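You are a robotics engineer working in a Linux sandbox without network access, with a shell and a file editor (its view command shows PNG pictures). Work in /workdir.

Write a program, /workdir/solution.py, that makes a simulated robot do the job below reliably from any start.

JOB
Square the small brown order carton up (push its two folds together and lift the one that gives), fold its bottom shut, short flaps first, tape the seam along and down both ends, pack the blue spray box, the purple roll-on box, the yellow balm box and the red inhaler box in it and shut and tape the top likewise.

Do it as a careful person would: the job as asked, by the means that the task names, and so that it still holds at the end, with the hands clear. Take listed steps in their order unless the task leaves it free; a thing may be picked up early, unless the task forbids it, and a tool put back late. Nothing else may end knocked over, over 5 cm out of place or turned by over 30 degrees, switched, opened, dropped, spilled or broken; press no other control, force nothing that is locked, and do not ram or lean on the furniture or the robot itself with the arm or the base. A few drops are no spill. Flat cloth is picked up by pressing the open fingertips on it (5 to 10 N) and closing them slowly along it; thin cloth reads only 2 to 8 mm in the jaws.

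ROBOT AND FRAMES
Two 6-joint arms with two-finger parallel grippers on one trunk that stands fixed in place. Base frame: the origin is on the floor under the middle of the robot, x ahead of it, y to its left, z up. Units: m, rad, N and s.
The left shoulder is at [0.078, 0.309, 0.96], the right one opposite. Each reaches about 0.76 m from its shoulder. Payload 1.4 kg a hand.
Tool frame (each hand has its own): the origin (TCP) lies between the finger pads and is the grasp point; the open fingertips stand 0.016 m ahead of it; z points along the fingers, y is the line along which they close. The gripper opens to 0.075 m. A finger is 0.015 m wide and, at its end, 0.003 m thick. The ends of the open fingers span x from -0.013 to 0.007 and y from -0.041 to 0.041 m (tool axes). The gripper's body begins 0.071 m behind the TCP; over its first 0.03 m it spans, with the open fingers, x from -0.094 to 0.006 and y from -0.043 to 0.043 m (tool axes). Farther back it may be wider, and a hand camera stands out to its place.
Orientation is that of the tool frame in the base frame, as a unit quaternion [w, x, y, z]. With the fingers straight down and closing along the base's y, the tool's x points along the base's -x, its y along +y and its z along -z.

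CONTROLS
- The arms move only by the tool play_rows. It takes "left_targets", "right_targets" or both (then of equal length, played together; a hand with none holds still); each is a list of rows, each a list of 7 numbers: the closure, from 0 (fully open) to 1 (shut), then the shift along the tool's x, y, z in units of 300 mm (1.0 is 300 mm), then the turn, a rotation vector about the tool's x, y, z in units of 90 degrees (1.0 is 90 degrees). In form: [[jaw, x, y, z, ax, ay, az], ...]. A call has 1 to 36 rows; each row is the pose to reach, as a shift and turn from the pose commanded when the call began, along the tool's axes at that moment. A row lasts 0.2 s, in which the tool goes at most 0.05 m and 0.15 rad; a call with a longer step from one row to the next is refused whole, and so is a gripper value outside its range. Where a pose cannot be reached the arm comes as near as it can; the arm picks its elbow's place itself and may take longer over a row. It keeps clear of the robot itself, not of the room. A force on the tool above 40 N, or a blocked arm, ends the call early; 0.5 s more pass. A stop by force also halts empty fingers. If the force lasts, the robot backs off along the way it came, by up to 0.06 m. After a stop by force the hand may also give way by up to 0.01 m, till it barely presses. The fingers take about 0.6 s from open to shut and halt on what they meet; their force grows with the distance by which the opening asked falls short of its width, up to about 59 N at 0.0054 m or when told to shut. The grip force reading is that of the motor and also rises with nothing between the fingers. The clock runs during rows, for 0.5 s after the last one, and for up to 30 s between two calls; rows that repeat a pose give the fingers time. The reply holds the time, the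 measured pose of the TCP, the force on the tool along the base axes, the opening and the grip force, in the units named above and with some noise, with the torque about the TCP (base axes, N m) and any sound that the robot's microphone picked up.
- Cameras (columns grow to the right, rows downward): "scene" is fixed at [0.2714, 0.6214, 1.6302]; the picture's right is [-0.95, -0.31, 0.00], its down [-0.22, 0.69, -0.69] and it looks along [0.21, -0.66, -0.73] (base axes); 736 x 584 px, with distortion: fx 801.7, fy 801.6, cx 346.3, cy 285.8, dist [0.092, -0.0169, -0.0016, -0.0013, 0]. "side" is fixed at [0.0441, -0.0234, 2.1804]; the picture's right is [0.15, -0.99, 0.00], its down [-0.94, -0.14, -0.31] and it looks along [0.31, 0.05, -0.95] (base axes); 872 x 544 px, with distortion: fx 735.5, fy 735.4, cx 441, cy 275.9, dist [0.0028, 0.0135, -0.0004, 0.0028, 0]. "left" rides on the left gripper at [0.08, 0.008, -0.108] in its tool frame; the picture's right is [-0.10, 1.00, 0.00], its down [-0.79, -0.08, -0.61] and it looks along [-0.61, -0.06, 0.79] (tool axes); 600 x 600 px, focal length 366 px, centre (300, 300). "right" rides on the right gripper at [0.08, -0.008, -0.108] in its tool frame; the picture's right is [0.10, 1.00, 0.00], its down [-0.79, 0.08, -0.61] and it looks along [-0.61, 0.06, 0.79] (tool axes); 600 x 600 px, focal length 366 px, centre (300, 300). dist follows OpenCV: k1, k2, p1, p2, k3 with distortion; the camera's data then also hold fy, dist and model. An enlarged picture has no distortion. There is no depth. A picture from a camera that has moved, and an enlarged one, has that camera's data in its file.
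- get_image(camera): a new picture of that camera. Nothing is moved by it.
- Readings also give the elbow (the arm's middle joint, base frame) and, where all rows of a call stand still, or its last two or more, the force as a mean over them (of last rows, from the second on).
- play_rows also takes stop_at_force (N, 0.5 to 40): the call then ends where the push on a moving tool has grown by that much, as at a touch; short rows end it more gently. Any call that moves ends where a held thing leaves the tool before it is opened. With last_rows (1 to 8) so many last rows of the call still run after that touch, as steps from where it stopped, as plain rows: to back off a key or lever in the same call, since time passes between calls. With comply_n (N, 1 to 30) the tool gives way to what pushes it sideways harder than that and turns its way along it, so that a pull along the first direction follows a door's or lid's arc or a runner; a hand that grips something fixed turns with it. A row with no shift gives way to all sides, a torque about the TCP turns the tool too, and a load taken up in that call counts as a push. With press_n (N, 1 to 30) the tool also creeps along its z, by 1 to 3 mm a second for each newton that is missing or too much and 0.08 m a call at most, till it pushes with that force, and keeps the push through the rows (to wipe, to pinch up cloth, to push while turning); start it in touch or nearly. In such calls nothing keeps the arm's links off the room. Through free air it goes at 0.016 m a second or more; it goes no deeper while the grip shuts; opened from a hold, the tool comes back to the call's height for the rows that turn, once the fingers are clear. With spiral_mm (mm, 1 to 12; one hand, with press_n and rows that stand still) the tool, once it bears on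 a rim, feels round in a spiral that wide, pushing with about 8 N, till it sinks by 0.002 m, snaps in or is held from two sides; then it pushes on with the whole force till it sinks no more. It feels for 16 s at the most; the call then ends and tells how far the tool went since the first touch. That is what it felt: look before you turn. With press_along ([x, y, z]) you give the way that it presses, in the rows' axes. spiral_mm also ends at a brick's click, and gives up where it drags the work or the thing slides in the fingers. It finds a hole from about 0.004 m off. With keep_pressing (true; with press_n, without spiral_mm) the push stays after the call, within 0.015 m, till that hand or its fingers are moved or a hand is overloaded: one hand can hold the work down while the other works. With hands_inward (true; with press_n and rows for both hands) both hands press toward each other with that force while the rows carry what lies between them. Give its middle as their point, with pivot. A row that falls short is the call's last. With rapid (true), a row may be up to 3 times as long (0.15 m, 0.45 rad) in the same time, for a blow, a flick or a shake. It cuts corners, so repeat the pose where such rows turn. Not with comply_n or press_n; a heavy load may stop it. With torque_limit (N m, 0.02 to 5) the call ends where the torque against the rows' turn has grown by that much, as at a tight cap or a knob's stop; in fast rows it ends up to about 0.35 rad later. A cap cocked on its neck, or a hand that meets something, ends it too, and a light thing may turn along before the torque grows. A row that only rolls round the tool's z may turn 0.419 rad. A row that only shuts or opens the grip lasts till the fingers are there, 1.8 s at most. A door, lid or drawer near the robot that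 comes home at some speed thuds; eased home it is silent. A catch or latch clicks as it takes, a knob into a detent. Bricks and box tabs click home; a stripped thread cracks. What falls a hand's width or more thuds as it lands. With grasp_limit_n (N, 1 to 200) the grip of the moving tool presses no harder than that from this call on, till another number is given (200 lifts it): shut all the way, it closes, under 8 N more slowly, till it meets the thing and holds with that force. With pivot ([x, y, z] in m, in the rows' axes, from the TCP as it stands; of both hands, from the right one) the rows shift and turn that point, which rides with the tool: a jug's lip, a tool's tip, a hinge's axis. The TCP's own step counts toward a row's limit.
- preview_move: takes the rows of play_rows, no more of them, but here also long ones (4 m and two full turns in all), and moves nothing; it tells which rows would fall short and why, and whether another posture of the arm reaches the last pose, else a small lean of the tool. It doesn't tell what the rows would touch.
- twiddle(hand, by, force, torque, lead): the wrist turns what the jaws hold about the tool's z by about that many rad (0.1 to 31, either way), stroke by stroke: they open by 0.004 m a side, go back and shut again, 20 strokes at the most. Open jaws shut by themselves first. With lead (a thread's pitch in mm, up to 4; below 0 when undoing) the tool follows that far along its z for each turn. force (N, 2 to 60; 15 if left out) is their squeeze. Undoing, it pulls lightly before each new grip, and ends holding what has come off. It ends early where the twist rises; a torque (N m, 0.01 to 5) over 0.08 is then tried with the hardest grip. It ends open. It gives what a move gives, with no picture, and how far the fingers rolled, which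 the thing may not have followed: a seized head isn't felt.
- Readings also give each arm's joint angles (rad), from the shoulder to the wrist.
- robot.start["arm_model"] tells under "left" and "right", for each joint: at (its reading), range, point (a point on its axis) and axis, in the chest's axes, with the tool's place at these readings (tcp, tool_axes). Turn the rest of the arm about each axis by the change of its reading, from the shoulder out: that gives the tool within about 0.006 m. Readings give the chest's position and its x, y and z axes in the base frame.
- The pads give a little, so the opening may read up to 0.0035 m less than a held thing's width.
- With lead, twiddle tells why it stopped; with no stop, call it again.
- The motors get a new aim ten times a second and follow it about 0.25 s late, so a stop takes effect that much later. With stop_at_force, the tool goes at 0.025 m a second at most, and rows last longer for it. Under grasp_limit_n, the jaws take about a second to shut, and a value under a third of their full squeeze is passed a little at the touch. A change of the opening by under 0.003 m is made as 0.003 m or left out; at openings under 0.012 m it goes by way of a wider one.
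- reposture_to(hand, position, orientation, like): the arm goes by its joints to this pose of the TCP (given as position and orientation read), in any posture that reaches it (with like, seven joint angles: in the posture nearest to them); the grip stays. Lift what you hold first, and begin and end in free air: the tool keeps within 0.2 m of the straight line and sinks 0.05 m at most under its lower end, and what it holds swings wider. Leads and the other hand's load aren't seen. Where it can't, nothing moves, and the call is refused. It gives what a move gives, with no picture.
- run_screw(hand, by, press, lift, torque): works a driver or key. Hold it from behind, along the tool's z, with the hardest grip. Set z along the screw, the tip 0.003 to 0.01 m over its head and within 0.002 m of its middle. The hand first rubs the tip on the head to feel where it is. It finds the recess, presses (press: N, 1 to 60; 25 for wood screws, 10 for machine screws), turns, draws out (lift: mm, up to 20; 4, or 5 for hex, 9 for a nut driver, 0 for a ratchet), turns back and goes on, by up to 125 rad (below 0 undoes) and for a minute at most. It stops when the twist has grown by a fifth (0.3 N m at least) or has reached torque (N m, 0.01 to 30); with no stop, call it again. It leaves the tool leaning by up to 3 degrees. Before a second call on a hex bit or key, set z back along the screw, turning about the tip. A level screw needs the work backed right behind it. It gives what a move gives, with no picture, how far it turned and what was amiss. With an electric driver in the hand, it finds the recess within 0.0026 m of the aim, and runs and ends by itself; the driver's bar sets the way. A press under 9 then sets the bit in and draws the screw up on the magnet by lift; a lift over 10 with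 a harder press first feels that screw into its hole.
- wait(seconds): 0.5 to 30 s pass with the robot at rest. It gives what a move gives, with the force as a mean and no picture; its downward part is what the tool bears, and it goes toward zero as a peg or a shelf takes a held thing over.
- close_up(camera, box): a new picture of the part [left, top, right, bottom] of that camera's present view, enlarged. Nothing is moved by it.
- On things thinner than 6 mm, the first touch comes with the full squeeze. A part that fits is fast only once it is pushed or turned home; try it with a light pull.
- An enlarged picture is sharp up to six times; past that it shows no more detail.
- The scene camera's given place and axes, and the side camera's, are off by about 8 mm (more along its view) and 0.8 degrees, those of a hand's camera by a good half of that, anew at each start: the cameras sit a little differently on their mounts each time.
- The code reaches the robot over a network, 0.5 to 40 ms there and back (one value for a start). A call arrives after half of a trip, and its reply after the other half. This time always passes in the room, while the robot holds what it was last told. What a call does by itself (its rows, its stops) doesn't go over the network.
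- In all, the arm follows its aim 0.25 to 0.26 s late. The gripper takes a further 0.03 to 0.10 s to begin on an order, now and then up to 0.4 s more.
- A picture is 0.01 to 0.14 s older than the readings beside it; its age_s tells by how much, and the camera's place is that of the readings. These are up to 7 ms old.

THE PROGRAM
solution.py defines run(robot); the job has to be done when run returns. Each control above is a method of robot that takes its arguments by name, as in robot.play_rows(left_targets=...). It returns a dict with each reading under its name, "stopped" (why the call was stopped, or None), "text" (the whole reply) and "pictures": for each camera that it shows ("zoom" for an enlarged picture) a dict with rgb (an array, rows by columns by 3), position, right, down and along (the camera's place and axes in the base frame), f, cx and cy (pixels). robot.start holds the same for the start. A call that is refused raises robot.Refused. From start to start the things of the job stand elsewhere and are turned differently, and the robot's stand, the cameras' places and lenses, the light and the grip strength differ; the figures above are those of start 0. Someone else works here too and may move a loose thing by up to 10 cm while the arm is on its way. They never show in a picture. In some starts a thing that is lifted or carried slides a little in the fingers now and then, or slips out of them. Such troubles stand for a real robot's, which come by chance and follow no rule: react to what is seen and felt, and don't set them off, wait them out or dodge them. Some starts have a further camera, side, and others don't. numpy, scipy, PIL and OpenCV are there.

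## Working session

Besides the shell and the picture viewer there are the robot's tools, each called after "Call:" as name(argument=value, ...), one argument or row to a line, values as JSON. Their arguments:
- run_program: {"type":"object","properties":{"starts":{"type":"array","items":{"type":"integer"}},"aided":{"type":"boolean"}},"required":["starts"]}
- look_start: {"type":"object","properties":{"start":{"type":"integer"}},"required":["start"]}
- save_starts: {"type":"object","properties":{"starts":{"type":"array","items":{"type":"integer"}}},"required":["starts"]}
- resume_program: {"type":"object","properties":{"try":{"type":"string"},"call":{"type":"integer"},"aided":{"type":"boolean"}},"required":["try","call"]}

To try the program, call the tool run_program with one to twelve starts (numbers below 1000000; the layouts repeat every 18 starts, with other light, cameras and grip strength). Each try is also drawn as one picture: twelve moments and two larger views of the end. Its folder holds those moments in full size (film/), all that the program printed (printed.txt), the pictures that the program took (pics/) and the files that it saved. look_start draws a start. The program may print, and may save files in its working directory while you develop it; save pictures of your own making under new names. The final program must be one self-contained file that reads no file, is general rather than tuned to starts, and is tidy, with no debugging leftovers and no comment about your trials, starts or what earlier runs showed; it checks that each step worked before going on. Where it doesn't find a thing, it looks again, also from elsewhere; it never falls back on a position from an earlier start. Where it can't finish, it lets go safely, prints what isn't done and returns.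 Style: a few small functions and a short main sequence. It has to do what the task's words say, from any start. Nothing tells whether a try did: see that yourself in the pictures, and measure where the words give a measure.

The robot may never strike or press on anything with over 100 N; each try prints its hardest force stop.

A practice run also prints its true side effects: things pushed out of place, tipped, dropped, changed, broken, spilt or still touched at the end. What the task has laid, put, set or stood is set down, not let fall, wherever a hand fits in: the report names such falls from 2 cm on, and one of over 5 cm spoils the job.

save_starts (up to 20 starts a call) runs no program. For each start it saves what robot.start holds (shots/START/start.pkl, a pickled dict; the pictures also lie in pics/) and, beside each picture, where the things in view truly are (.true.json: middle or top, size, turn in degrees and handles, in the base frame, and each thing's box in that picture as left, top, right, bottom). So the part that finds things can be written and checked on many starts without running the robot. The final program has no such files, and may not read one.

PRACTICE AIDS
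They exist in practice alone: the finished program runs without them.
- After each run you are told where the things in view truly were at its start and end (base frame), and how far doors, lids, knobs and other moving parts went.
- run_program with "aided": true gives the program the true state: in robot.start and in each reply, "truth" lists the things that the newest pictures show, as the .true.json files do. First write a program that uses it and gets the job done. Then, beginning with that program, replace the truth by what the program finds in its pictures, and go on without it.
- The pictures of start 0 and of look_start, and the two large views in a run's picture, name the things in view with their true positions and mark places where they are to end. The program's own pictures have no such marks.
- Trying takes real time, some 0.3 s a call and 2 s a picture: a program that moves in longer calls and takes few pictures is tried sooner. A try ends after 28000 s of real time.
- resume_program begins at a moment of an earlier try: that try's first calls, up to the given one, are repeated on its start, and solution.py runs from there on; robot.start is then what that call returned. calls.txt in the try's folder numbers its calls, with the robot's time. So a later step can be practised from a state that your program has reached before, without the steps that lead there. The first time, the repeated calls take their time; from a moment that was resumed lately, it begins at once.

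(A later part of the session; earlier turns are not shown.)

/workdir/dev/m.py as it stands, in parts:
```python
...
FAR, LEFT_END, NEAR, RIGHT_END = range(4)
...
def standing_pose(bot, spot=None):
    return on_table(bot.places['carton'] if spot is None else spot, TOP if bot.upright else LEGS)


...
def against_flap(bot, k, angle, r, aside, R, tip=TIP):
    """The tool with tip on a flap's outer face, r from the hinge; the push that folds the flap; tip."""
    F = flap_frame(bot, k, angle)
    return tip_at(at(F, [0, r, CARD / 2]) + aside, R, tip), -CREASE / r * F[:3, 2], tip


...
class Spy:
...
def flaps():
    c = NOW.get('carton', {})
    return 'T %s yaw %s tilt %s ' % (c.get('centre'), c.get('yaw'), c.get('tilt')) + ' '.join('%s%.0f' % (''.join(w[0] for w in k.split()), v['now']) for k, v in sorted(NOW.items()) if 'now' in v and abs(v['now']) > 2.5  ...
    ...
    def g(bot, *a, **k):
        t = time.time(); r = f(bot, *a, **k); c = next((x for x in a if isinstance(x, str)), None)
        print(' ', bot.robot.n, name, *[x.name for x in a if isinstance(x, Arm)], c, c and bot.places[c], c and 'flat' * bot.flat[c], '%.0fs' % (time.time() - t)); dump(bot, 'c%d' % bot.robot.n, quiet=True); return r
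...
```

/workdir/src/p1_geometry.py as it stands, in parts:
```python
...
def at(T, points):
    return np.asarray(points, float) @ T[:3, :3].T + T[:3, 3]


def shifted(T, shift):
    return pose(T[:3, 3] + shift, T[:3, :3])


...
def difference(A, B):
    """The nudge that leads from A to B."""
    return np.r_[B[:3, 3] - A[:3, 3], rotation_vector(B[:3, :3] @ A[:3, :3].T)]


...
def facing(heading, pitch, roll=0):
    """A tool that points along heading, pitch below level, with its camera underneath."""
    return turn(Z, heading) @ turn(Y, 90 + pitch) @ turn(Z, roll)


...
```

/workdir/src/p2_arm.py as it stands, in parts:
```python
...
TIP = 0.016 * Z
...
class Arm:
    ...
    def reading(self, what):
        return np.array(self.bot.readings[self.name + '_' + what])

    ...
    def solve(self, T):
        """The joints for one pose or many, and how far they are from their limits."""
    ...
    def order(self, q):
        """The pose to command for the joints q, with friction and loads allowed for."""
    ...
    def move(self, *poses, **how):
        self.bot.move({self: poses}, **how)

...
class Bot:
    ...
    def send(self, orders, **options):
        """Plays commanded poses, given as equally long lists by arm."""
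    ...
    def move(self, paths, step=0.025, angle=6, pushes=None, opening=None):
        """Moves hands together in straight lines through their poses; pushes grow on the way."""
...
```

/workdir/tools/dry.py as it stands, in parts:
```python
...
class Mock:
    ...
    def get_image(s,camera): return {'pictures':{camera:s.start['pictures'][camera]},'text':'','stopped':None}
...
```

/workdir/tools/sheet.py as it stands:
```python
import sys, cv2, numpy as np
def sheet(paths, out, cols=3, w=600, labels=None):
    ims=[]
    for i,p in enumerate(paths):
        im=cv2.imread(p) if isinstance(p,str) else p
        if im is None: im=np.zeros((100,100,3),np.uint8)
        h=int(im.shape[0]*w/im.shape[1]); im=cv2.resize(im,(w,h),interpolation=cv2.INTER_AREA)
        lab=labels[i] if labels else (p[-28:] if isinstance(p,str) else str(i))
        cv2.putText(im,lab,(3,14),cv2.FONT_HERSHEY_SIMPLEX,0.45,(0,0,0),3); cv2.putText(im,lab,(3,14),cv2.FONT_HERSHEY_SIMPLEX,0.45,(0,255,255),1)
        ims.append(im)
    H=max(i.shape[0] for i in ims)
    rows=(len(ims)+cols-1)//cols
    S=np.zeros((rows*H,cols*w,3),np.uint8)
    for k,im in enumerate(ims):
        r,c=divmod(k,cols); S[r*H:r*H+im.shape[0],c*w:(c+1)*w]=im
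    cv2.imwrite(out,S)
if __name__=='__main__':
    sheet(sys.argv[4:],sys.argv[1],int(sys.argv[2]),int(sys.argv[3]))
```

```bash
cd /workdir; cat src/p6*.py; cat runs/077_start9/printed.txt | cut -c1-220; ls runs/077_start9
```

```text
# ---------------------------------------------------------------------------- squaring the carton

def free_spot_near(bot, ideal, size, inside, gap=0.012):
    """The spot nearest to ideal where the carton is that far on the table and off other things."""
    shifts = np.array(sorted(itertools.product(np.arange(-0.15, 0.151, 0.005), repeat=2), key=np.linalg.norm))
    spots = ideal + np.c_[shifts, np.zeros(len(shifts))]
    gaps, insides = footing(bot, spots, size, ('carton',))
    return spots[np.minimum(np.minimum(gaps - gap, insides - inside), 0).argmax()]


def bring_carton_back(bot):
    slide_carton(bot, free_spot_near(bot, [0.385, -0.21, -105], FLAT_CARTON, 0.115), 0.012, 5)
    bot.fold = 2


def front_wall(bot):
    """The frame on the table under the middle of the wall that the carton lies on."""
    return on_table(bot.places['carton']) @ pose(-WIDE / 2 * way(bot.fold)[0] * X)


def lying_spot(front, fold):
    return spot_of(front @ pose(WIDE / 2 * way(fold)[0] * X))


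def put_lying_carton(bot, spot, fold):
    bot.places['carton'], bot.fold, bot.obstacles['carton'] = spot, fold, lying_carton(spot, fold)


def track_lying_carton(bot, *arms):
    """Finds where the carton lies on its front wall, and how far it is open."""
    front, fits = front_wall(bot), []
    middle = at(front, 0.05 * Z)
    views = [bot.look(arm) for arm in arms] + bot.look_fixed(middle, 0.28)
    for wider in (False, True):
        if wider:
            views.append(look_at(bot.right, middle, distances=(0.33, 0.45), slopes=(35, 80)))
        for fold in (5, 30, 55, 80, 105) if wider else (bot.fold,):
            fits.append(Fit(bot, lambda x: lying_carton(x[:3], x[3]), np.r_[lying_spot(front, fold), fold], [0.02, 0.02, 8, 15],
                            views, ('brown',), 0.05 if wider else 0.03, others_than(bot, 'carton')))
        fit = max(fits, key=lambda fit: fit.support)
        if fit.quality > 0.55 and fit.support > 80 and (fit.doubt < [0.002, 0.002, 1, 2]).all():
            return put_lying_carton(bot, fit.x[:3], fit.x[3])
    raise Trouble('the lying carton is not clearly seen')


def right_fold(fold):
    """Where the right fold is in the front wall's frame."""
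    return LONG / 2 * X + CARD * Z + WIDE * way(fold)[[0, 2, 1]]


def fold_tool(arm, front, points, leans, spins, offset=TIP, opening=0, touch=()):
    """Poses that bring the fingertips to points, leaning away from the carton."""
    choices = list(itertools.product(leans, spins, (0, 12, 22, 32) if arm.side > 0 else (12, 22)))
    options = [[front @ tip_at(point, turn(Z, spin) @ turn(Y, lean) @ facing(90, 90 - tilt), offset) for point in points]
               for lean, spin, tilt in choices]
    costs = [1e-4 * (abs(lean - leans[0]) + abs(spin) + tilt) for lean, spin, tilt in choices]
    return arm.choose(options, costs, ignore=('carton', 'table'), opening=opening,
                      touch=joined([arm.bot.obstacles['table'], *touch]))


def feel_table(arm, T, outward):
    """Brings the fingertips down on the table a little outward of T; gives T at the height felt."""
    beside = shifted(T, 0.015 * outward)
    arm.travel(arm.raised(shifted(beside, 0.01 * outward), 0.035), 0)
    arm.move(shifted(beside, 0.012 * Z))
    arm.settle()
    arm.press(-3 * Z, shifted(beside, -0.002 * Z), step=0.003)
    return shifted(T, (arm.place - T)[2, 3] * Z)


def back_left_fold(bot):
    """The left fingertips become a stop for the left fold."""
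    front = front_wall(bot)
    leaning = lying_carton(lying_spot(front, 103), 103)
    stop = fold_tool(bot.left, front, [-LONG / 2 * X], (-52, -47), (15, -15, 30, -30), touch=[leaning])[0]
    stop = feel_table(bot.left, stop, -front[:3, 0])
    bot.left.press(-2 * Z, shifted(stop, -0.006 * front[:3, 0]), step=0.003)
    return stop


def push_folds(bot, height):
    """Pushes the folds together and lifts the right one, whose fingertip starts at height."""
    (left, right), front, folds = bot.arms, front_wall(bot), (2, 10, 20, 30, 45, 60)
    u, lifts = front[:3, 0], fold_tool(right, front, [right_fold(fold) for fold in folds], (30, 22), (15, -15, 30, -30))
    stop = back_left_fold(bot)
    level = feel_table(right, shifted(lifts[0], -right_fold(2)[2] * Z), u)
    lifts = {fold: shifted(T, ((level - lifts[0])[2, 3] + height) * Z) for fold, T in zip(folds, lifts)}
    right.press(0 * Z, shifted(lifts[2], 0.015 * u), shifted(lifts[2], 0.008 * u), step=0.003)
    right.settle(tolerance=0.0007)

    def push(fold, force):
        bot.move({left: [stop], right: [lifts[fold]]}, step=0.005, angle=3, pushes={
            left: (force * u - 3 * Z, TIP), right: (-force * (u + np.tan(np.radians(0.55 * (fold - 2))) * Z), TIP)})

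    for fold, force in ((2, 3), (2, 8), (2, 13), (2, 18), (10, 19), (20, 17), (30, 13)):
        push(fold, force)
    gives = np.linalg.norm(at(right.place, TIP) - at(left.place, TIP)) < LONG + WIDE - 0.002
    for fold, force in ((45, 9), (60, 7), (45, 3)) if gives else ((20, 13), (10, 13), (2, 8)):
        push(fold, force)
    away = {left: shifted(stop, -0.04 * u + 0.003 * Z), right: shifted(right.goal, 0.06 * u)}
    bot.move({arm: [T, arm.raised(T, 0.06)] for arm, T in away.items()}, step=0.012,
             pushes={arm: (0 * Z, TIP) for arm in bot.arms})
    put_lying_carton(bot, lying_spot(front, 25 if gives else 2), 25 if gives else 2)


def overfold(bot, seconds):
    """Takes the walls far past square and holds them there, since their creases spring back.

    The right fingers straddle the right fold. Past square they press it down, and the left
    hand gets out of the way.
    """
    (left, right), front, opening = bot.arms, front_wall(bot), 0.02
    folds = [bot.fold] + [fold for fold in (40, 55, 70, 85) if fold > bot.fold + 5] + [100, 112, 124, 135]
    points = [right_fold(fold) - 0.018 * X + (CARD + np.interp(fold, (60, 90), (0.004, 0))) * Z for fold in folds]
    upper_tip = TIP + opening / 2 * Y
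    path = fold_tool(right, front, points, (30, 38, 22), (0, 15, -15), upper_tip, opening)
    u, stop = front[:3, 0], back_left_fold(bot)
    right.travel(shifted(path[0], 0.02 * u + 0.03 * Z), opening)
    right.move(shifted(path[0], 0.01 * u + 0.002 * Z), step=0.008)
    right.settle()
    for fold, T in zip(folds, path):
        inward, down = np.interp(fold, (85, 100, 112), (4, 3, 2)), np.interp(fold, (70, 100, 112, 135), (0, 9, 8, 2))
        backing = (stop, inward * u - 3 * Z) if fold < 105 else (shifted(stop, -0.002 * (fold - 85) * u + 0.006 * Z), 0 * Z)
        bot.move({left: [backing[0]], right: [T]}, step=0.006,
                 pushes={left: (backing[1], TIP), right: (-inward * u - down * Z, upper_tip)})
    left.move(left.raised(shifted(left.goal, -0.04 * u), 0.08))
    for _ in range(seconds // 10):
        bot.wait(10)
    right.press(0 * Z, *path[-2:-5:-1], point=upper_tip, step=0.01)
    right.move(right.raised(shifted(path[-4], 0.05 * u), 0.04), step=0.012)
    put_lying_carton(bot, lying_spot(front, 85), 85)


def square_carton(bot):
    heights, times = [0.008, 0.0095, 0.007, 0.011], [20, 40, 80, 120, 120]
    while bot.fold < 87 and heights and times:
        if bot.fold < 10:
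            push_folds(bot, heights.pop(0))
        else:
            overfold(bot, times.pop(0))
        bot.wait(2)
        track_lying_carton(bot, *bot.arms)
    check(82 < bot.fold < 98, 'the carton does not stay square')

  472 carton [  0.382  -0.162 129.2  ] fold 82 [-4. -0. -0. -0.] err [-3.  0.  0.]  90 bbf-4 lw82 rw82 q 0.77 [106, 117, 175, 187]
  486 carton [  0.39   -0.172 129.953] fold 92 [-5. -0. -0. -0.] err [-3.  0. -0.]  90 bbf-4 lw92 rw92 q 0.81 [112, 116, 170, 221]
  492 carton [  0.39   -0.172 129.861] fold 92 [-5. -0. -0. -0.] err [-3.  0. -0.]  90 bbf-4 lw92 rw92 q 0.72 [49, 92, 124, 284]
494 fold_short_f_1900 l[3 0 -9] r[2 3 0] c[-2 -2 0] 90 bbf-4 lw92 rw92
499 fold_short_f_1902 l[1 -1 1] r[-1 0 -1] c[-2 -2 0] 90 bbf-4 lw92 rw92
501 fold_short_f_1904 l[-1 -1 4] r[1 -2 0] c[-2 -3 0] 90 bbf-4 lbf9 lw90 rbf10 rw90
503 fold_short_f_1904 l[-1 1 3] r[-6 -2 5] c[-2 -2 0] 90 bbf-4 lbf24 lw90 rbf18 rw90
505 fold_short_f_1904 l[0 1 4] r[1 -3 2] c[-2 -2 0] 90 bbf-4 lbf40 lw90 rbf40 rw90
507 fold_short_f_1906 l[-4 2 9] r[2 -3 2] c[-2 -2 0] 90 bbf-4 lbf65 lw90 rbf41 rw90
509 fold_short_f_1906 l[0 2 -1] r[2 -3 2] c[-2 -2 0] 90 bbf-4 lbf105 lw90 rbf41 rw90
511 fold_short_f_1908 l[0 2 -2] r[2 -6 -1] c[-2 -2 0] 90 bbf-4 lbf107 lw90 rbf61 rw90
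513 fold_short_f_1908 l[1 3 -4] r[0 -7 0] c[0 -1 0] 90 bbf-4 lbf109 lw92 rbf77 rw92
515 fold_short_f_1908 l[1 3 -5] r[-1 -9 1] c[0 1 0] 90 bbf-4 ftf3 lbf110 lw92 rbf95 rw92
518 fold_short_f_1909 l[-4 -1 10] r[-2 -9 1] c[1 1 0] 90 bbf-4 ftf3 lbf95 lw92 rbf95 rw92
520 fold_short_f_1910 r[-1 -8 -2] c[1 2 0] 90 bbf-4 ftf4 lbf97 lw92 rbf97 rw92
  526 carton [  0.382  -0.175 129.918] fold 92 [  2.  97. -11.  89.] err [ 2.  5. -0.]  86 bbf-4 ftf5 lbf98 lw92 rbf98 rw92 q 0.60 [46, 132, 149]
528 roll_long_fl_1921 l[4 4 -8] r[-2 6 -1] c[-2 5 0] 86 bbf-4 ftf5 lbf98 lw92 rbf98 rw92
533 roll_long_fl_1923 l[1 0 -2] r[-2 6 -1] c[-2 6 0] 86 bbf-4 ftf5 lbf98 lw92 rbf98 rw92
536 roll_long_fl_1926 l[-1 5 -2] r[-1 5 -0] c[-3 3 -1] 88 ftf3 lbf96 lw92 rbf96 rw92
538 roll_long_fl_1927 l[-1 2 -3] r[-1 7 1] c[-4 5 0] 90 bbf66 ftf7 lbf94 lw91 rbf94 rw91
540 press_far_fl_1947 l[0 1 -2] r[-1 8 1] c[-3 2 0] 90 bbf67 ftf5 lbf89 lw91 rbf88 rw91
542 press_far_fl_1948 l[1 1 -3] r[2 8 2] c[-3 2 0] 90 bbf67 ftf4 lbf89 lw91 rbf88 rw91
547 press_far_fl_1950 l[1 0 -5] r[4 9 3] c[-3 1 0] 90 bbf69 lbf89 lw91 rbf88 rw91
549 press_far_fl_1951 l[1 0 -3] r[4 9 3] c[-3 1 0] 90 bbf69 lbf89 lw91 rbf88 rw91
552 press_far_fl_1951 l[-1 1 -0] r[3 10 0] c[-3 1 0] 90 bbf73 lbf89 lw91 rbf88 rw91
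554 press_far_fl_1952 r[3 9 -2] c[-3 1 0] 90 bbf90 lbf90 lw91 rbf90 rw91
  558 carton [  0.381  -0.176 130.236] fold 91 [90. 97. -0. 89.] err [-2.  1.  0.]  90 bbf90 ftf3 lbf90 lw91 rbf90 rw91 q 0.83 [112, 121, 127]
560 roll_long_fl_1921 l[3 -6 -8] r[3 8 -2] c[-2 -1 -0] 90 bbf90 ftf3 lbf90 lw91 rbf90 rw91
565 roll_long_fl_1923 l[0 2 4] r[3 9 -2] c[-2 -1 -0] 90 bbf90 lbf90 lw91 rbf90 rw91
568 roll_long_fl_1926 l[-1 0 5] r[3 9 -3] c[-2 -1 -0] 90 bbf90 lbf90 lw91 rbf90 rw91
570 roll_long_fl_1927 l[-1 -4 2] r[3 7 -2] c[-3 -3 1] 90 bbf90 btf3 fbf67 lbf90 lw91 rbf90 rw91
574 press_near_f_1965 l[-2 -3 5] r[4 8 -3] c[-3 -1 1] 90 bbf90 fbf42 lbf90 lw91 rbf90 rw91
577 press_near_f_1965 l[-3 0 7] r[3 8 -3] c[-3 -1 1] 90 bbf90 fbf37 lbf90 lw91 rbf90 rw91
579 press_near_f_1966 l[0 0 3] r[3 8 -2] c[-3 -1 1] 90 bbf90 fbf37 lbf90 lw91 rbf90 rw91
585 press_near_f_1969 l[4 -4 -7] r[4 6 -2] c[-3 -4 1] 90 bbf90 btf4 fbf58 lbf90 lw91 rbf90 rw91
587 press_near_f_1969 l[3 4 2] r[3 5 -2] c[-3 -4 1] 90 bbf90 btf4 fbf69 lbf90 lw91 rbf90 rw91
589 press_near_f_1969 l[-7 12 15] r[3 5 -2] c[-3 -4 1] 90 bbf90 btf4 fbf74 lbf90 lw91 rbf90 rw91
   NOTE 591 ['stopped in row 1 (left hand): the arm was blocked (hand on something outside); the commanded pose is now the measured one']
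FAILED at call 592 ['fold_flaps:1982', 'press_near_flap:1970', 'press:370', 'move:2110', 'move:488', 'send:450', 'take:461'] Trouble('a move ended early: stopped in row 1 (left hand): the arm was blocked (hand on somethi
== state fail call 592 t=774
calls.txt
film
film.png
my_0494_fold_short_f_1900.jpg
my_0499_fold_short_f_1902.jpg
my_0501_fold_short_f_1904.jpg
my_0503_fold_short_f_1904.jpg
my_0505_fold_short_f_1904.jpg
my_0507_fold_short_f_1906.jpg
my_0509_fold_short_f_1906.jpg
my_0511_fold_short_f_1908.jpg
my_0513_fold_short_f_1908.jpg
my_0515_fold_short_f_1908.jpg
my_0518_fold_short_f_1909.jpg
my_0520_fold_short_f_1910.jpg
my_0528_roll_long_fl_1921.jpg
my_0533_roll_long_fl_1923.jpg
my_0536_roll_long_fl_1926.jpg
my_0538_roll_long_fl_1927.jpg
my_0540_press_far_fl_1947.jpg
my_0542_press_far_fl_1948.jpg
my_0547_press_far_fl_1950.jpg
my_0549_press_far_fl_1951.jpg
my_0552_press_far_fl_1951.jpg
my_0554_press_far_fl_1952.jpg
my_0560_roll_long_fl_1921.jpg
my_0565_roll_long_fl_1923.jpg
my_0568_roll_long_fl_1926.jpg
my_0570_roll_long_fl_1927.jpg
my_0574_press_near_f_1965.jpg
my_0577_press_near_f_1965.jpg
my_0579_press_near_f_1966.jpg
my_0585_press_near_f_1969.jpg
my_0587_press_near_f_1969.jpg
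my_0589_press_near_f_1969.jpg
pics
printed.txt
solution.py
st_fail.pkl
views_fail.pkl
```

```bash
cd /workdir; python3 tools/sheet.py v/a.png 3 500 runs/077_start9/my_0520* runs/077_start9/my_0554* runs/077_start9/my_0579* runs/077_start9/my_0585* runs/077_start9/my_0587* runs/077_start9/my_0589*; tail -8 runs/077_start9/calls.txt | cut -c1-300; cat tools/build.py; cat tools/dry.py
```

```text
585 767.4 s close_up
586 769.4 s play_rows
587 769.4 s close_up
588 771.1 s play_rows
589 771.1 s close_up
590 772.0 s play_rows
591 773.2 s play_rows
592 773.9 s reposture_to
"""build.py final | build.py [from=RUN:STATE] [to=N] [x=extra.py]  -> solution.py (and dev/m.py for import)"""
import sys,glob,pickle
a=dict(s.split('=') for s in sys.argv[1:] if '=' in s)
src=''.join(open(f).read() for f in sorted(glob.glob('/workdir/src/p*.py')))
FROM=None
if 'from' in a:
    r,st=a['from'].split(':'); r=sorted(glob.glob(f'/workdir/runs/{r}*'))[0].split('/')[-1]; FROM=(r,st)
    print('resume',r,'call',pickle.load(open(f'/workdir/runs/{r}/st_{st}.pkl','rb'))['n'])
dev=src+open('/workdir/src/harness.py').read()+f"FROM={FROM!r}\nTO={a.get('to')}\n"+(open('/workdir/'+a['x']).read() if 'x' in a else '')
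open('/workdir/dev/m.py','w').write(dev)
open('/workdir/solution.py','w').write(src if 'final' in sys.argv else dev)
"""dry.py START [V=1]: perfect kinematics, no physics; fits return their guess"""
import sys,pickle,os,io,contextlib,json,glob; sys.path.insert(0,'/workdir/dev')
import m; from m import *
class Mock:
    class Refused(Exception): pass
    def __init__(s,n):
        s.start=pickle.load(open(f'/workdir/shots/{n}/start.pkl','rb')); s.t=0; s.calls=0; s.worst={}; s.bot=None; s.limit=0
        s.ideal=Bot(s); s.T={a:a.command for a in s.ideal.arms}; s.op={a:0.075 for a in s.T}
        if m.FROM:
            b=restore(None,'/workdir/runs/%s/st_%s.pkl'%m.FROM); s.T={a:c.command for a,c in zip(s.ideal.arms,b.arms)}
    def read(s):
        r=dict(t=s.t,stopped=None,text='t: 0'); s.calls+=1
        for a,c in zip(s.ideal.arms,s.bot.arms):
            q=c.aim-c.offsets+BACKLASH*c.lead/FRICTION; x,y,z,w=Rotation.from_matrix(s.T[a][:3,:3]).as_quat(); h=a.name
            r.update({h+'_position':s.T[a][:3,3],h+'_orientation':[w,x,y,z],h+'_joint angles':np.insert(q,2,0),h+'_contact_force':[0,0,0],h+'_opening':s.op[a] or (0.034 if s.limit==30 else 0.021 if s.limit==200 else 0.004),h+'_gripper_force':0})
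        return r
    def play_rows(s,**kw):
        n=0; s.limit=kw.get('grasp_limit_n',s.limit)
        for a in s.ideal.arms:
            T0=s.T[a]
            for r in kw.get(a.name+'_targets',[]):
                T=T0@pose(np.array(r[1:4])*0.3,rotation(np.array(r[4:7])*np.pi/2)); assert steps_between(s.T[a],T,0.05,8.59)<=1; assert 0<=r[0]<=1; s.T[a]=T; s.op[a]=0.075*(1-r[0]); n=len(kw[a.name+'_targets'])
        L,R=s.bot.arms; B=[c.balls(c.aim) for c in (L,R)]
        for key,v in (('arms',gap_to_balls(*B)),('trunkL',gap_to_shape(B[0],TRUNK)),('trunkR',gap_to_shape(B[1],TRUNK)),('roomL',L.solve(L.goal)[1]),('roomR',R.solve(R.goal)[1])):
            if v<s.worst.get(key,(9,))[0]: s.worst[key]=(round(float(v),3),[f.name+':%d'%f.lineno for f in traceback.extract_stack() if f.filename.endswith('m.py') and f.name not in('send','move','f','travel','move_by','press','run','settle','set_jaws','attempt')][-1:])
        s.t+=0.2*n+0.5; return s.read()
    def get_image(s,camera): return {'pictures':{camera:s.start['pictures'][camera]},'text':'','stopped':None}
    def close_up(s,camera,box): return {'pictures':{'zoom':s.start['pictures'].get(camera,s.start['pictures']['scene'])},'text':'','stopped':None}
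    def wait(s,seconds): s.t+=seconds; return s.read()
class FakeFit:
    def teach(s): pass
    def __init__(s,bot,model,guess,spread,views,colours,reach=0.02,others=None,**kw):
        model(np.array(guess,float)); s.x=np.array(guess,float); s.places=[v.place for v in views]; s.covariance=np.eye(len(guess)+6*len(views))*1e-6; s.doubt=np.zeros(len(guess)); s.support=200; s.hits=s.totals=[100]*len(views); s.shift=np.zeros(48); s.quality=0.9; s.pixel=[0.001]*len(views); s.views=views; s.model=model
def from_truth(n):
    import lay; t=lay.truth(n)
    def survey(bot):
        bot.table=on_table([0.325+lay.OFF[n][0],-0.165+lay.OFF[n][1],0]) if n in lay.OFF else on_table([0.183,-0.135,-45]); bot.table_size=size=np.array([0.52,0.985])
        bot.places['leaflet']=table_spot(bot,0.413,0.285,0); bot.places['gun']=table_spot(bot,0.224,-0.356,10)
        bot.obstacles={'table':blocks((bot.table@pose([0.26,0,-0.1]),(0.53,2.5,0.2))),'leaflet':joined([leaflet_shape(bot.places['leaflet']),block_on_table(bot.places['leaflet'],LEAFLET[:2]+(0.02,))]),'wall':blocks((bot.table@pose(0.62*X),(0.2,2.5,2))),'gun':gun_bulk(on_table(bot.places['gun'],GUN_LEVEL))}
        k=t['carton']; put_flat_carton(bot,np.r_[(np.array(k['centre'])+0.075*way(k['yaw']))[:2],k['yaw']])
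        for name,b in t.items():
            if name.endswith('box') and name.split()[0] in BOXES: put_box(bot,name.split()[0],np.r_[b['centre'][:2],b['yaw']],b['centre'][2]<0.77)
        rest(*bot.arms)
    m.STEPS[:2]=[('-',lambda b:None),('-',survey)]; m.AFTER.clear()
if __name__=='__main__':
    if not m.FROM: from_truth(int(sys.argv[1]))
    mock=Mock(int(sys.argv[1])); d='/tmp/mock/'+sys.argv[1]; os.makedirs(d,exist_ok=True); os.chdir(d); m.Fit=FakeFit
    send=Bot.send
    def s2(self,*a,**k): mock.bot=self; return send(self,*a,**k)
    Bot.send=s2
    if os.environ.get('LAX'): m.check=lambda c,w: c or print('CHECK',w)
    out=io.StringIO()
    with contextlib.redirect_stdout(out): m.run(mock)
    o=out.getvalue(); print(o if os.environ.get('V') else o[o.index('FAILED'):] if 'FAILED' in o else '\n'.join(l for l in o.split('\n') if l.startswith('CHECK')))
    print('t=%.0f calls=%d'%(mock.t,mock.calls),mock.worst)
```

View /workdir/v/a.png

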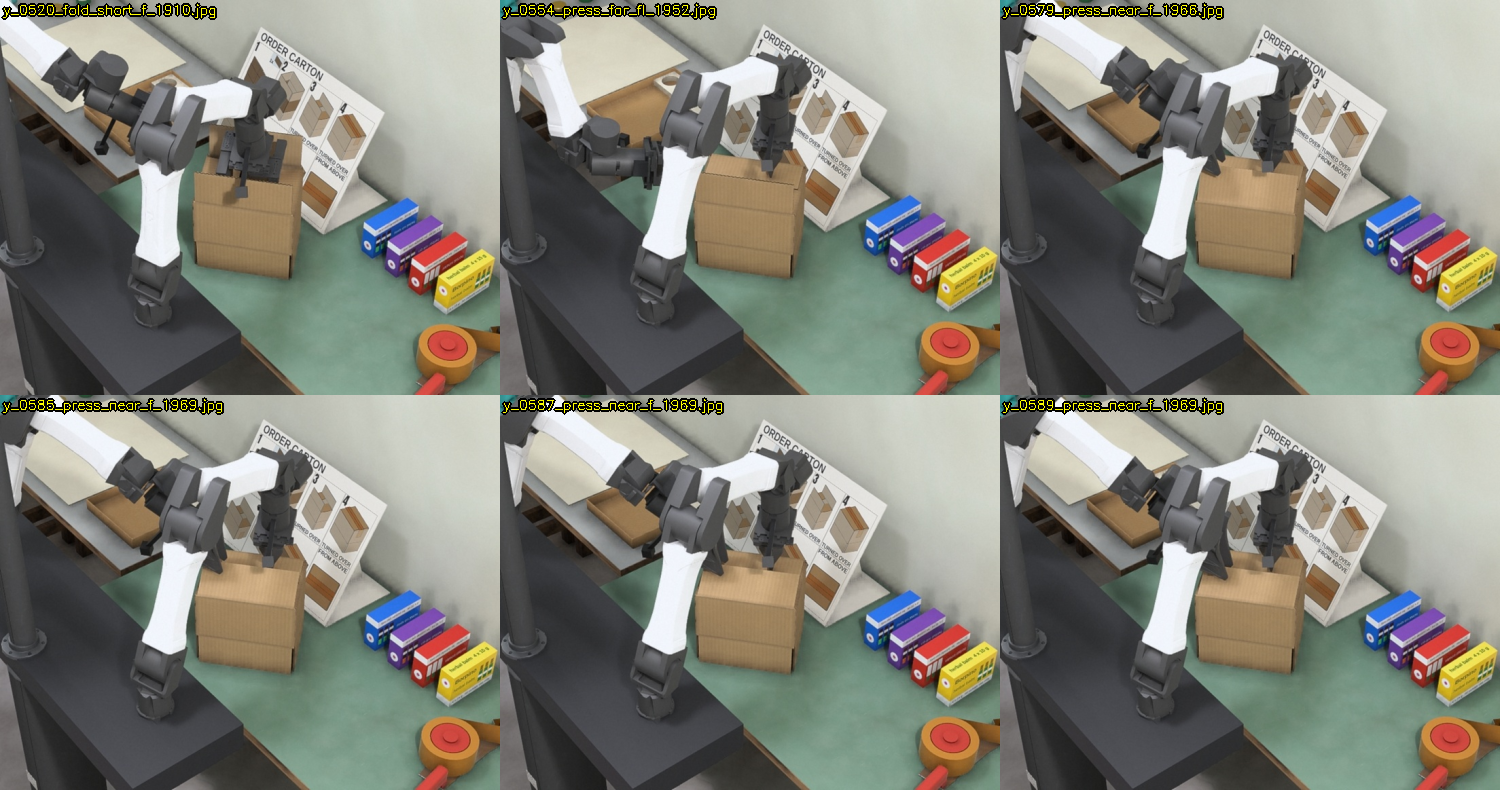

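```bash
cd /workdir; grep -h -i "blocked" runs/*/printed.txt | cut -c1-200 | sort | uniq -c | head -20; grep -l -i blocked runs/*/printed.txt; cat > x/b.py <<'E'
def extra(bot):
    left=bot.left; K=standing_pose(bot)
    T,f,tip=against_flap(bot, NEAR, 90, 0.057, 0.05 * X, facing(180, 35), TIP - 0.02 * Y)
    T=K@T; q=left.solve(T)[0]
    def ramp_(f0,f1,n,calls=1,point=tip):
        orders=[]
        for F in np.linspace(f0,f1,n+1)[1:]:
            left.push=(-F*Z,point); orders.append(left.order(q))
        c0=left.command
        try:
            for part in np.array_split(np.arange(n),calls): bot.send({left:[orders[k] for k in part]})
            res='ok'
        except Trouble as e: res='BLOCKED'
        d=difference(c0,orders[-1]); g=difference(left.place,orders[-1])
        print(bot.robot.n,'ramp',f0,f1,n,calls,res,'step %.0f mm %.1f deg'%(np.linalg.norm(d[:3])*1000/n,np.degrees(np.linalg.norm(d[3:]))/n),'gap %.0f mm %.0f deg'%(np.linalg.norm(g[:3])*1000,np.degrees(np.linalg.norm(g[3:]))),'tip',((at(left.place,tip)-at(T,tip))@K[:3,:3]*1000).round(0),'F',left.reading('contact_force'))
        if res!='ok':
            left.move(T); return False
        return True
    left.move(shifted(T,0.012*Z),step=0.006)
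    for f1,n,calls in ((8,6,1),(18,14,1),(18,7,1),(18,5,1),(18,5,5),(18,4,1),(14,3,3),(23,16,1),(27,20,1)):
        if ramp_(0,f1,n,calls):
            if f1 in (8,27) or n==14: bot.robot.get_image(camera='scene'); print(flaps())
            ramp_(f1,0,8)
E
python3 tools/build.py from=077:fail x=x/b.py
```

```text
      1    NOTE 184 ['stopped in row 3 (left hand): the arm was blocked (hand on something outside); the commanded pose is now the measured one']
      1    NOTE 591 ['stopped in row 1 (left hand): the arm was blocked (hand on something outside); the commanded pose is now the measured one']
      1 FAILED at call 184 ['store_boxes:1517', 'g:1761', 'slide_box:1366', 'slide:1208', 'press:359', 'move:471', 'send:438', 'take:447'] Trouble('a move ended early: stopped in row 3 (left hand): the arm wa
      1 FAILED at call 592 ['fold_flaps:1982', 'press_near_flap:1970', 'press:370', 'move:2110', 'move:488', 'send:450', 'take:461'] Trouble('a move ended early: stopped in row 1 (left hand): the arm was bloc
      1 STOP 288 stopped in row 3 (left hand): the arm was blocked (hand on something outside); the commanded pose is now the measured one
      1 STOP 43 stopped in row 4 (left hand): the arm was blocked (hand on something outside); the commanded pose is now the measured one
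runs/008_start7/printed.txt
runs/052_start3/printed.txt
runs/071_start13/printed.txt
runs/077_start9/printed.txt
resume 077_start9 call 592
```

Call:
resume_program(
  try="077_start9",
  call=592,
  aided=true,
)

```text
start 9: the program ran to its end; ended at 816 s after 33 calls; force stops 0; side effects: order carton back bottom is still touched; order carton front bottom is still touched; picture: runs/078_start9/film.png
truly, at the start (base frame, m): small brown order carton middle [0.42, -0.299, 0.742], turned -81.0 degrees; blue spray box middle [0.293, 0.153, 0.757], turned 174.0 degrees; small brown order carton inside top [0.374, -0.307, 0.818], turned -81.0 degrees; purple roll-on box middle [0.425, 0.077, 0.757], turned 27.0 degrees; yellow balm box middle [0.375, -0.021, 0.781], turned 0.0 degrees; red inhaler box middle [0.44, -0.103, 0.757], turned 162.0 degrees; small brown order carton left bottom flap middle [0.33, -0.289, 0.748], turned to 0.0 degrees (shut 90.0, open 0.0); small brown order carton front bottom flap middle [0.33, -0.314, 0.742], turned to 0.0 degrees (shut 90.0, open 0.0); small brown order carton left wall middle [0.416, -0.275, 0.748], turned to 2.0 degrees (shut 90.0, open 0.0); small brown order carton left top flap middle [0.502, -0.261, 0.748], turned to 0.0 degrees (shut 90.0, open 0.0); small brown order carton back bottom flap middle [0.354, -0.462, 0.751], turned to 0.0 degrees (shut 90.0, open 0.0); small brown order carton front top flap middle [0.51, -0.285, 0.742], turned to 0.0 degrees (shut 90.0, open 0.0); brown gift tray middle [0.5, 0.35, 0.755], turned -90.0 degrees; small brown order carton back wall middle [0.444, -0.447, 0.751], turned to 178.0 degrees (shut 90.0, open 0.0); small brown order carton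 right bottom flap middle [0.362, -0.486, 0.744], turned to -0.0 degrees (shut 90.0, open 0.0); small brown order carton right wall middle [0.448, -0.472, 0.744], turned to 2.0 degrees (shut 90.0, open 0.0)
truly, at the end (base frame, m): small brown order carton middle [0.328, -0.227, 0.869], turned -49.0 degrees; blue spray box middle [0.64, -0.341, 0.781], turned 0.0 degrees; small brown order carton inside top [0.387, -0.177, 0.916], turned -49.0 degrees; purple roll-on box middle [0.64, -0.414, 0.781], turned 1.0 degrees; yellow balm box middle [0.645, -0.55, 0.781], turned 0.0 degrees; red inhaler box middle [0.642, -0.48, 0.781], turned 1.0 degrees; small brown order carton left bottom flap middle [0.345, -0.127, 0.918], turned to 89.6 degrees (shut 90.0, open 0.0); small brown order carton right bottom flap middle [0.427, -0.225, 0.918], turned to 89.5 degrees (shut 90.0, open 0.0); small brown order carton back bottom flap middle [0.414, -0.15, 0.923], turned to 88.2 degrees (shut 90.0, open 0.0); small brown order carton front bottom flap middle [0.357, -0.203, 0.931], turned to 76.9 degrees (shut 90.0, open 0.0); small brown order carton left wall middle [0.32, -0.098, 0.869], turned to 91.2 degrees (shut 90.0, open 0.0); small brown order carton back wall middle [0.443, -0.125, 0.869], turned to 88.8 degrees (shut 90.0, open 0.0); small brown order carton right wall middle [0.452, -0.253, 0.869], turned to 91.2 degrees (shut 90.0, open 0.0); small brown order carton left top flap middle [0.32, -0.098, 0.782], turned to 0.0 degrees (shut 90.0, open 0.0); small brown order carton right top flap middle [0.452, -0.253, 0.781], turned to 0.0 degrees (shut 90.0, open 0.0); small brown order carton back top flap middle [0.441, -0.126, 0.778], turned to 3.3 degrees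 (shut 90.0, open 0.0)
truly, parts that move: small brown order carton left bottom flap turns from 90 (shut) to 0 (open) degrees: 0 at the start, 0 to 109.6 on the way, 89.6 at the end; small brown order carton front bottom flap turns from 90 (shut) to 0 (open) degrees: 0 at the start, -1.2 to 90.1 on the way, 76.9 at the end; small brown order carton left wall turns from 90 (shut) to 0 (open) degrees: 2 at the start, 2 to 92.4 on the way, 91.2 at the end; small brown order carton left top flap turns from 90 (shut) to 0 (open) degrees: 0 at the start, 0 to 0 on the way, 0 at the end; small brown order carton back bottom flap turns from 90 (shut) to 0 (open) degrees: 0 at the start, -4.7 to 90.3 on the way, 88.2 at the end; small brown order carton front top flap turns from 90 (shut) to 0 (open) degrees: 0 at the start, -0.1 to 7.3 on the way, -0.1 at the end; small brown order carton back wall turns from 90 (shut) to 0 (open) degrees: 178 at the start, 87.6 to 178 on the way, 88.8 at the end; small brown order carton right bottom flap turns from 90 (shut) to 0 (open) degrees: -0 at the start, -0 to 98.1 on the way, 89.5 at the end
594 ramp 0 8 6 1 ok step 19 mm 2.8 deg gap 86 mm 16 deg tip [-3.  1.  2.] F [ 0.  -0.9 10. ]
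T [0.329, -0.227, 0.869] yaw -49.0 tilt 90 bbf90 btf4 fbf90 lbf90 lw91 rbf90 rw91
596 ramp 8 0 8 1 ok step 10 mm 1.7 deg gap 19 mm 4 deg tip [-9.  1.  8.] F [-1.3 -0.4  2.5]
   NOTE 597 ['stopped in row 14 (left hand): the arm was blocked (hand on something outside); the commanded pose is now the measured one']
598 ramp 0 18 14 1 BLOCKED step 12 mm 2.2 deg gap 184 mm 35 deg tip [-10.  -1.   9.] F [0.  0.8 0.1]
   NOTE 600 ['stopped in row 7 (left hand): the arm was blocked (hand on something outside); the commanded pose is now the measured one']
601 ramp 0 18 7 1 BLOCKED step 24 mm 4.5 deg gap 162 mm 32 deg tip [-3.  4. 10.] F [-1.5  0.   1.3]
   NOTE 603 ['stopped in row 5 (left hand): the arm was blocked (hand on something outside); the commanded pose is now the measured one']
604 ramp 0 18 5 1 BLOCKED step 33 mm 6.3 deg gap 186 mm 36 deg tip [-12.  -3.  11.] F [ 0.2 -0.4  1.1]
   NOTE 609 ['stopped in row 1 (left hand): the arm was blocked (hand on something outside); the commanded pose is now the measured one']
610 ramp 0 18 5 5 BLOCKED step 33 mm 6.3 deg gap 164 mm 33 deg tip [-6.  3. 11.] F [ 0.  -0.3  1.3]
   NOTE 612 ['stopped in row 4 (left hand): the arm was blocked (hand on something outside); the commanded pose is now the measured one']
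613 ramp 0 18 4 1 BLOCKED step 41 mm 7.8 deg gap 183 mm 36 deg tip [-10.  -3.  10.] F [-0.5  0.8  0.8]
   NOTE 617 ['stopped in row 1 (left hand): the arm was blocked (hand on something outside); the commanded pose is now the measured one']
618 ramp 0 14 3 3 BLOCKED step 43 mm 8.1 deg gap 144 mm 28 deg tip [-7.  3. 11.] F [ 1.   0.8 -0.2]
   NOTE 620 ['stopped in row 16 (left hand): the arm was blocked (hand on something outside); the commanded pose is now the measured one']
621 ramp 0 23 16 1 BLOCKED step 13 mm 2.5 deg gap 219 mm 43 deg tip [-9. -2. 11.] F [0.7 0.1 0.6]
   NOTE 623 ['stopped in row 20 (left hand): the arm was blocked (hand on something outside); the commanded pose is now the measured one']
624 ramp 0 27 20 1 BLOCKED step 12 mm 2.3 deg gap 244 mm 49 deg tip [ 1.  0. 11.] F [ 0.2 -0.8  1.3]
```

```bash
cd /workdir; cat runs/051_start3/printed.txt | cut -c1-220 | tail -22; sed -n 1,60p runs/051_start3/solution.py | cut -c1-220; cat runs/052_start3/printed.txt | cut -c1-220 | tail; grep -n "def press" -A14 dev/lib.py; cat runs/053_start3/printed.txt | cut -c1-200 | head -20
```

```text
286 pre l e[ 1 1 -1][ 0 -0 1] F[-3 0 15] op39.6 | r e[ 1 -1 -0][ 0 0 -0] F[ 1 0 -0] op21.8
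  T  [0.482, -0.072, 0.869] 91.0 90 bbf90 btf3 fbf90 ftf3 lbf90 lw88 rbf90 rw88
  gun ([0.41, -0.254, 1.028], -99.0, 89, [0.87, 1.186]) []
[ 0.4091 -0.2504  1.0359]
== state x call 287
288 0.005 l e[ 2 1 -1][ 0 -0 1] F[-4 0 15] op39.6 | r e[-2 -2 1][ 0 -1 0] F[-2 -3 -6] op21.8
  T  [0.482, -0.072, 0.869] 91.0 90 bbf90 btf3 fbf90 ftf3 lbf90 lw88 rbf90 rw88
  gun ([0.407, -0.235, 1.029], -88.0, 90, [0.872, 1.187]) []
290 -0.01 l e[ 2 1 -1][ 0 -0 1] F[-3 1 16] op39.6 | r e[-2 -5 -4][-1 -0 -1] F[-4 -6 -8] op21.8
  T  [0.482, -0.072, 0.869] 91.0 90 bbf90 btf3 fbf90 ftf3 lbf90 lw88 rbf90 rw88
  gun ([0.406, -0.224, 1.025], -93.0, 90, [0.866, 1.184]) []
292 -0.025 l e[ 2 1 -1][ 0 -0 1] F[-3 0 16] op39.6 | r e[ -2 -11 -7][-2 0 -2] F[-3 -5 -7] op21.8
  T  [0.482, -0.072, 0.869] 91.0 90 bbf90 btf3 fbf90 ftf3 lbf90 lw88 rbf90 rw88
  gun ([0.405, -0.218, 1.023], -96.0, 89, [0.863, 1.184]) []
294 up l e[ 2 1 -1][ 1 -0 0] F[-4 1 16] op39.6 | r e[ -3 -13 -1][-2 -1 -2] F[ 2 -2 -10] op21.8
  T  [0.482, -0.072, 0.869] 91.0 90 bbf90 btf3 fbf90 ftf3 lbf90 lw88 rbf90 rw88
  gun ([0.405, -0.219, 1.058], -88.0, 90, [0.898, 1.218]) []
296 off l e[ 2 1 -1][ 1 -0 1] F[-3 1 16] op39.6 | r e[-4 -4 10][-1 -2 -0] F[ 4 3 -2] op21.8
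  T  [0.482, -0.072, 0.869] 91.0 90 bbf90 btf3 fbf90 ftf3 lbf90 lw88 rbf90 rw88
  gun ([0.408, -0.261, 1.069], -68.0, 92, [0.91, 1.228]) []
import sys; sys.path.insert(0,'/workdir/dev')
from t5 import *
from ops import *
from solid import *
c=np.array([0.406,-0.072,0.9255]); d=yawv(91); gr=pose([0.003,-0.005,0],rot(Z,rad(-7)))@pose([0,0,0.009])@grip(1,0)
def W(out,dep,g): return gun_on(c-(0.1035+0.012+out)*d-dep*Z,d,g)@gr
def run(robot):
    b=Bot(robot); b.restore('049_start3','y')
    def see(tag,name=None,cam='side'):
        b.show(tag); b.zoom(cam,c-0.1*d,0.12,name); b.state(); t=b.now.get('red tape gun'); print('  gun',t and (t['centre'],t['yaw'],t['tilt'],t['foot_top_z']),[(k,v) for k,v in b.now.items() if 'tape' in k and 'gun' no
    T=tip(c+0.05*d-0.003*X-0.003*Z,rot(Y,rad(3))@hd(-88,35)); b.relax('left'); b.press('left',-20*Z,T=T,n=5); 
    b.go(right=shift(b.want['right'],0.08*Z)); b.jmove(right=W(0.07,0.0,85)); b.track(right=W(0.025,0.035,85),n=3,v=0.01); see('pre','a'); print((b.want['right']@inv(gr))[:3,3]); b.dump('x')
    for o in (0.005,-0.01,-0.025):
        b.go(right=W(o,0.035,85),v=0.005); see(o,'b' if o==-0.025 else None)
    b.go(right=W(-0.025,0.005,85),v=0.005); see('up','c')
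    b.go(right=W(0.03,0.005,85),v=0.005); see('off','d')
if __name__=='__main__':
    T=W(0.025,0.035,85); G=T@inv(grip(1,0)); print(G[:3,3],np.degrees(np.arcsin(-G[2,0])),ik('right',T)[1])
  gun ([0.404, -0.193, 1.043], -176.0, 86, [0.888, 1.198]) []
298 top l e[ 3 -3 4][-1 -1 -0] F[ 0 -0 3] op39.6 | r e[-11 -0 -87][-4 15 2] F[-2 -6 -7] op21.8
  T  [0.481, -0.03, 0.869] 89.0 90 bbf84 fbf83 lbf90 lw88 rbf90 rw88
  gun ([0.389, -0.161, 1.002], -112.0, 75, [0.835, 1.168]) []
300 top l e[ 3 -3 5][-1 -1 -0] F[1 0 3] op39.6 | r e[-11 -16 -84][-7 13 -1] F[-2 -9 -6] op21.8
  T  [0.481, -0.03, 0.869] 89.0 90 bbf84 fbf82 lbf89 lw88 rbf90 rw88
  gun ([0.39, -0.124, 1.007], -107.0, 76, [0.845, 1.169]) []
303 off l e[ 4 -3 6][-1 -1 -0] F[-0 -0 2] op39.6 | r e[ 2 -4 -29][-0 6 -0] F[-0 -1 -9] op21.8
  T  [0.49, -0.025, 0.869] 92.0 90 bbf82 fbf82 ftf3 lbf89 lw88 rbf89 rw88
  gun ([0.407, -0.105, 1.087], -98.0, 84, [0.921, 1.253]) []
59:    def press(s,h,F,at=(0,0,0.016),T=None,n=3):
60-        F0=np.zeros(3) if s.push[h] is None else s.push[h][0]; A=s.want[h]; T=A if T is None else T; cmds=[]; qp=ik(h,A)[0]
61-        for k in range(1,n+1):
62-            s.push[h]=(F0+(np.asarray(F)-F0)*k/n,np.asarray(at)); s.want[h]=lerp(A,T,k/n); q=ik(h,s.want[h])[0]
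63-            s.lead[h]=np.clip(s.lead[h]+4*(q-qp),-DEAD,DEAD); qp=q
64-            cmds+=line(cmds[-1] if cmds else s.cmd[h],s.target(h,q),0.045,0.14)
65-        return s.send({h:cmds},{})
66-    def target(s,h,q): return fk(h,np.clip(q+s.lead[h]+BIAS+s.sag[h]+s.bend(h,q),LO+0.005,HI-0.005))
67-    def play(s,paths,jaws={},**kw):
68-        n=max(len(p) for p in paths.values()); cmds={h:[] for h in paths}; last={h:s.cmd[h] for h in paths}; qp={h:ik(h,s.want[h])[0] for h in paths}; worst={h:(1,0) for h in paths}
69-        for k in range(n):
70-            new={}
71-            for h,p in paths.items():
72-                T=p[min(k,len(p)-1)]; q,m=ik(h,T); s.want[h]=T
73-                if m<worst[h][0]: worst[h]=(m,q)
   NOTE 290 ['heard: rip']
291 press l e[ 2 -3 -0][ 0 -0 -0] F[-2 1 16] op39.6 | r e[-2 2 -1][ 1 -1 1] F[-4 -9 -8] op21.8
  T  [0.482, -0.072, 0.869] 91.0 90 bbf90 btf3 fbf90 ftf3 lbf90 lw88 rbf90 rw88
  gun ([0.407, -0.22, 1.029], -88.0, 90, [0.869, 1.189]) []
   NOTE 293 ['heard: rip']
293 up l e[ 2 -3 -0][ 0 -1 -0] F[-1 1 16] op39.6 | r e[-4 0 2][ 1 -1 1] F[ 1 -5 -10] op21.8
  T  [0.482, -0.071, 0.869] 91.0 90 bbf90 btf3 fbf90 ftf3 lbf90 lw88 rbf90 rw88
  gun ([0.406, -0.22, 1.046], -80.0, 91, [0.886, 1.206]) []
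   NOTE 295 ['heard: rip']
295 up l e[ 2 -3 -0][ 0 -1 -0] F[-1 1 16] op39.6 | r e[-4 -0 4][ 1 -2 0] F[ 0 -4 -10] op21.8
  T  [0.482, -0.071, 0.869] 91.0 90 bbf90 btf3 fbf90 ftf3 lbf90 lw88 rbf90 rw88
  gun ([0.406, -0.22, 1.063], -77.0, 91, [0.903, 1.223]) []
   NOTE 297 ['heard: rip']
   NOTE 298 ['heard: snap']
298 top l e[ 2 -4 -0][ 0 -1 -0] F[-2 0 16] op39.6 | r e[ -6 -7 -57][-5 8 -0] F[-2 -6 -7] op21.8
  T  [0.482, -0.072, 0.869] 91.0 90 bbf90 btf3 fbf90 ftf3 lbf90 lw88 rbf90 rw88
  gun ([0.398, -0.167, 1.033], -102.0, 82, [0.867, 1.199]) []
300 top l e[ 2 -4 -0][ 0 -1 -0] F[-2 0 15] op39.6 | r e[ -4 -27 -51][-10  7 -5] F[ -1 -10 -5] op21.8
  T  [0.482, -0.071, 0.869] 91.0 90 bbf90 btf3 fbf90 ftf4 lbf90 lw88 rbf90 rw88
  gun ([0.398, -0.136, 1.043], -100.0, 84, [0.884, 1.202]) []
```

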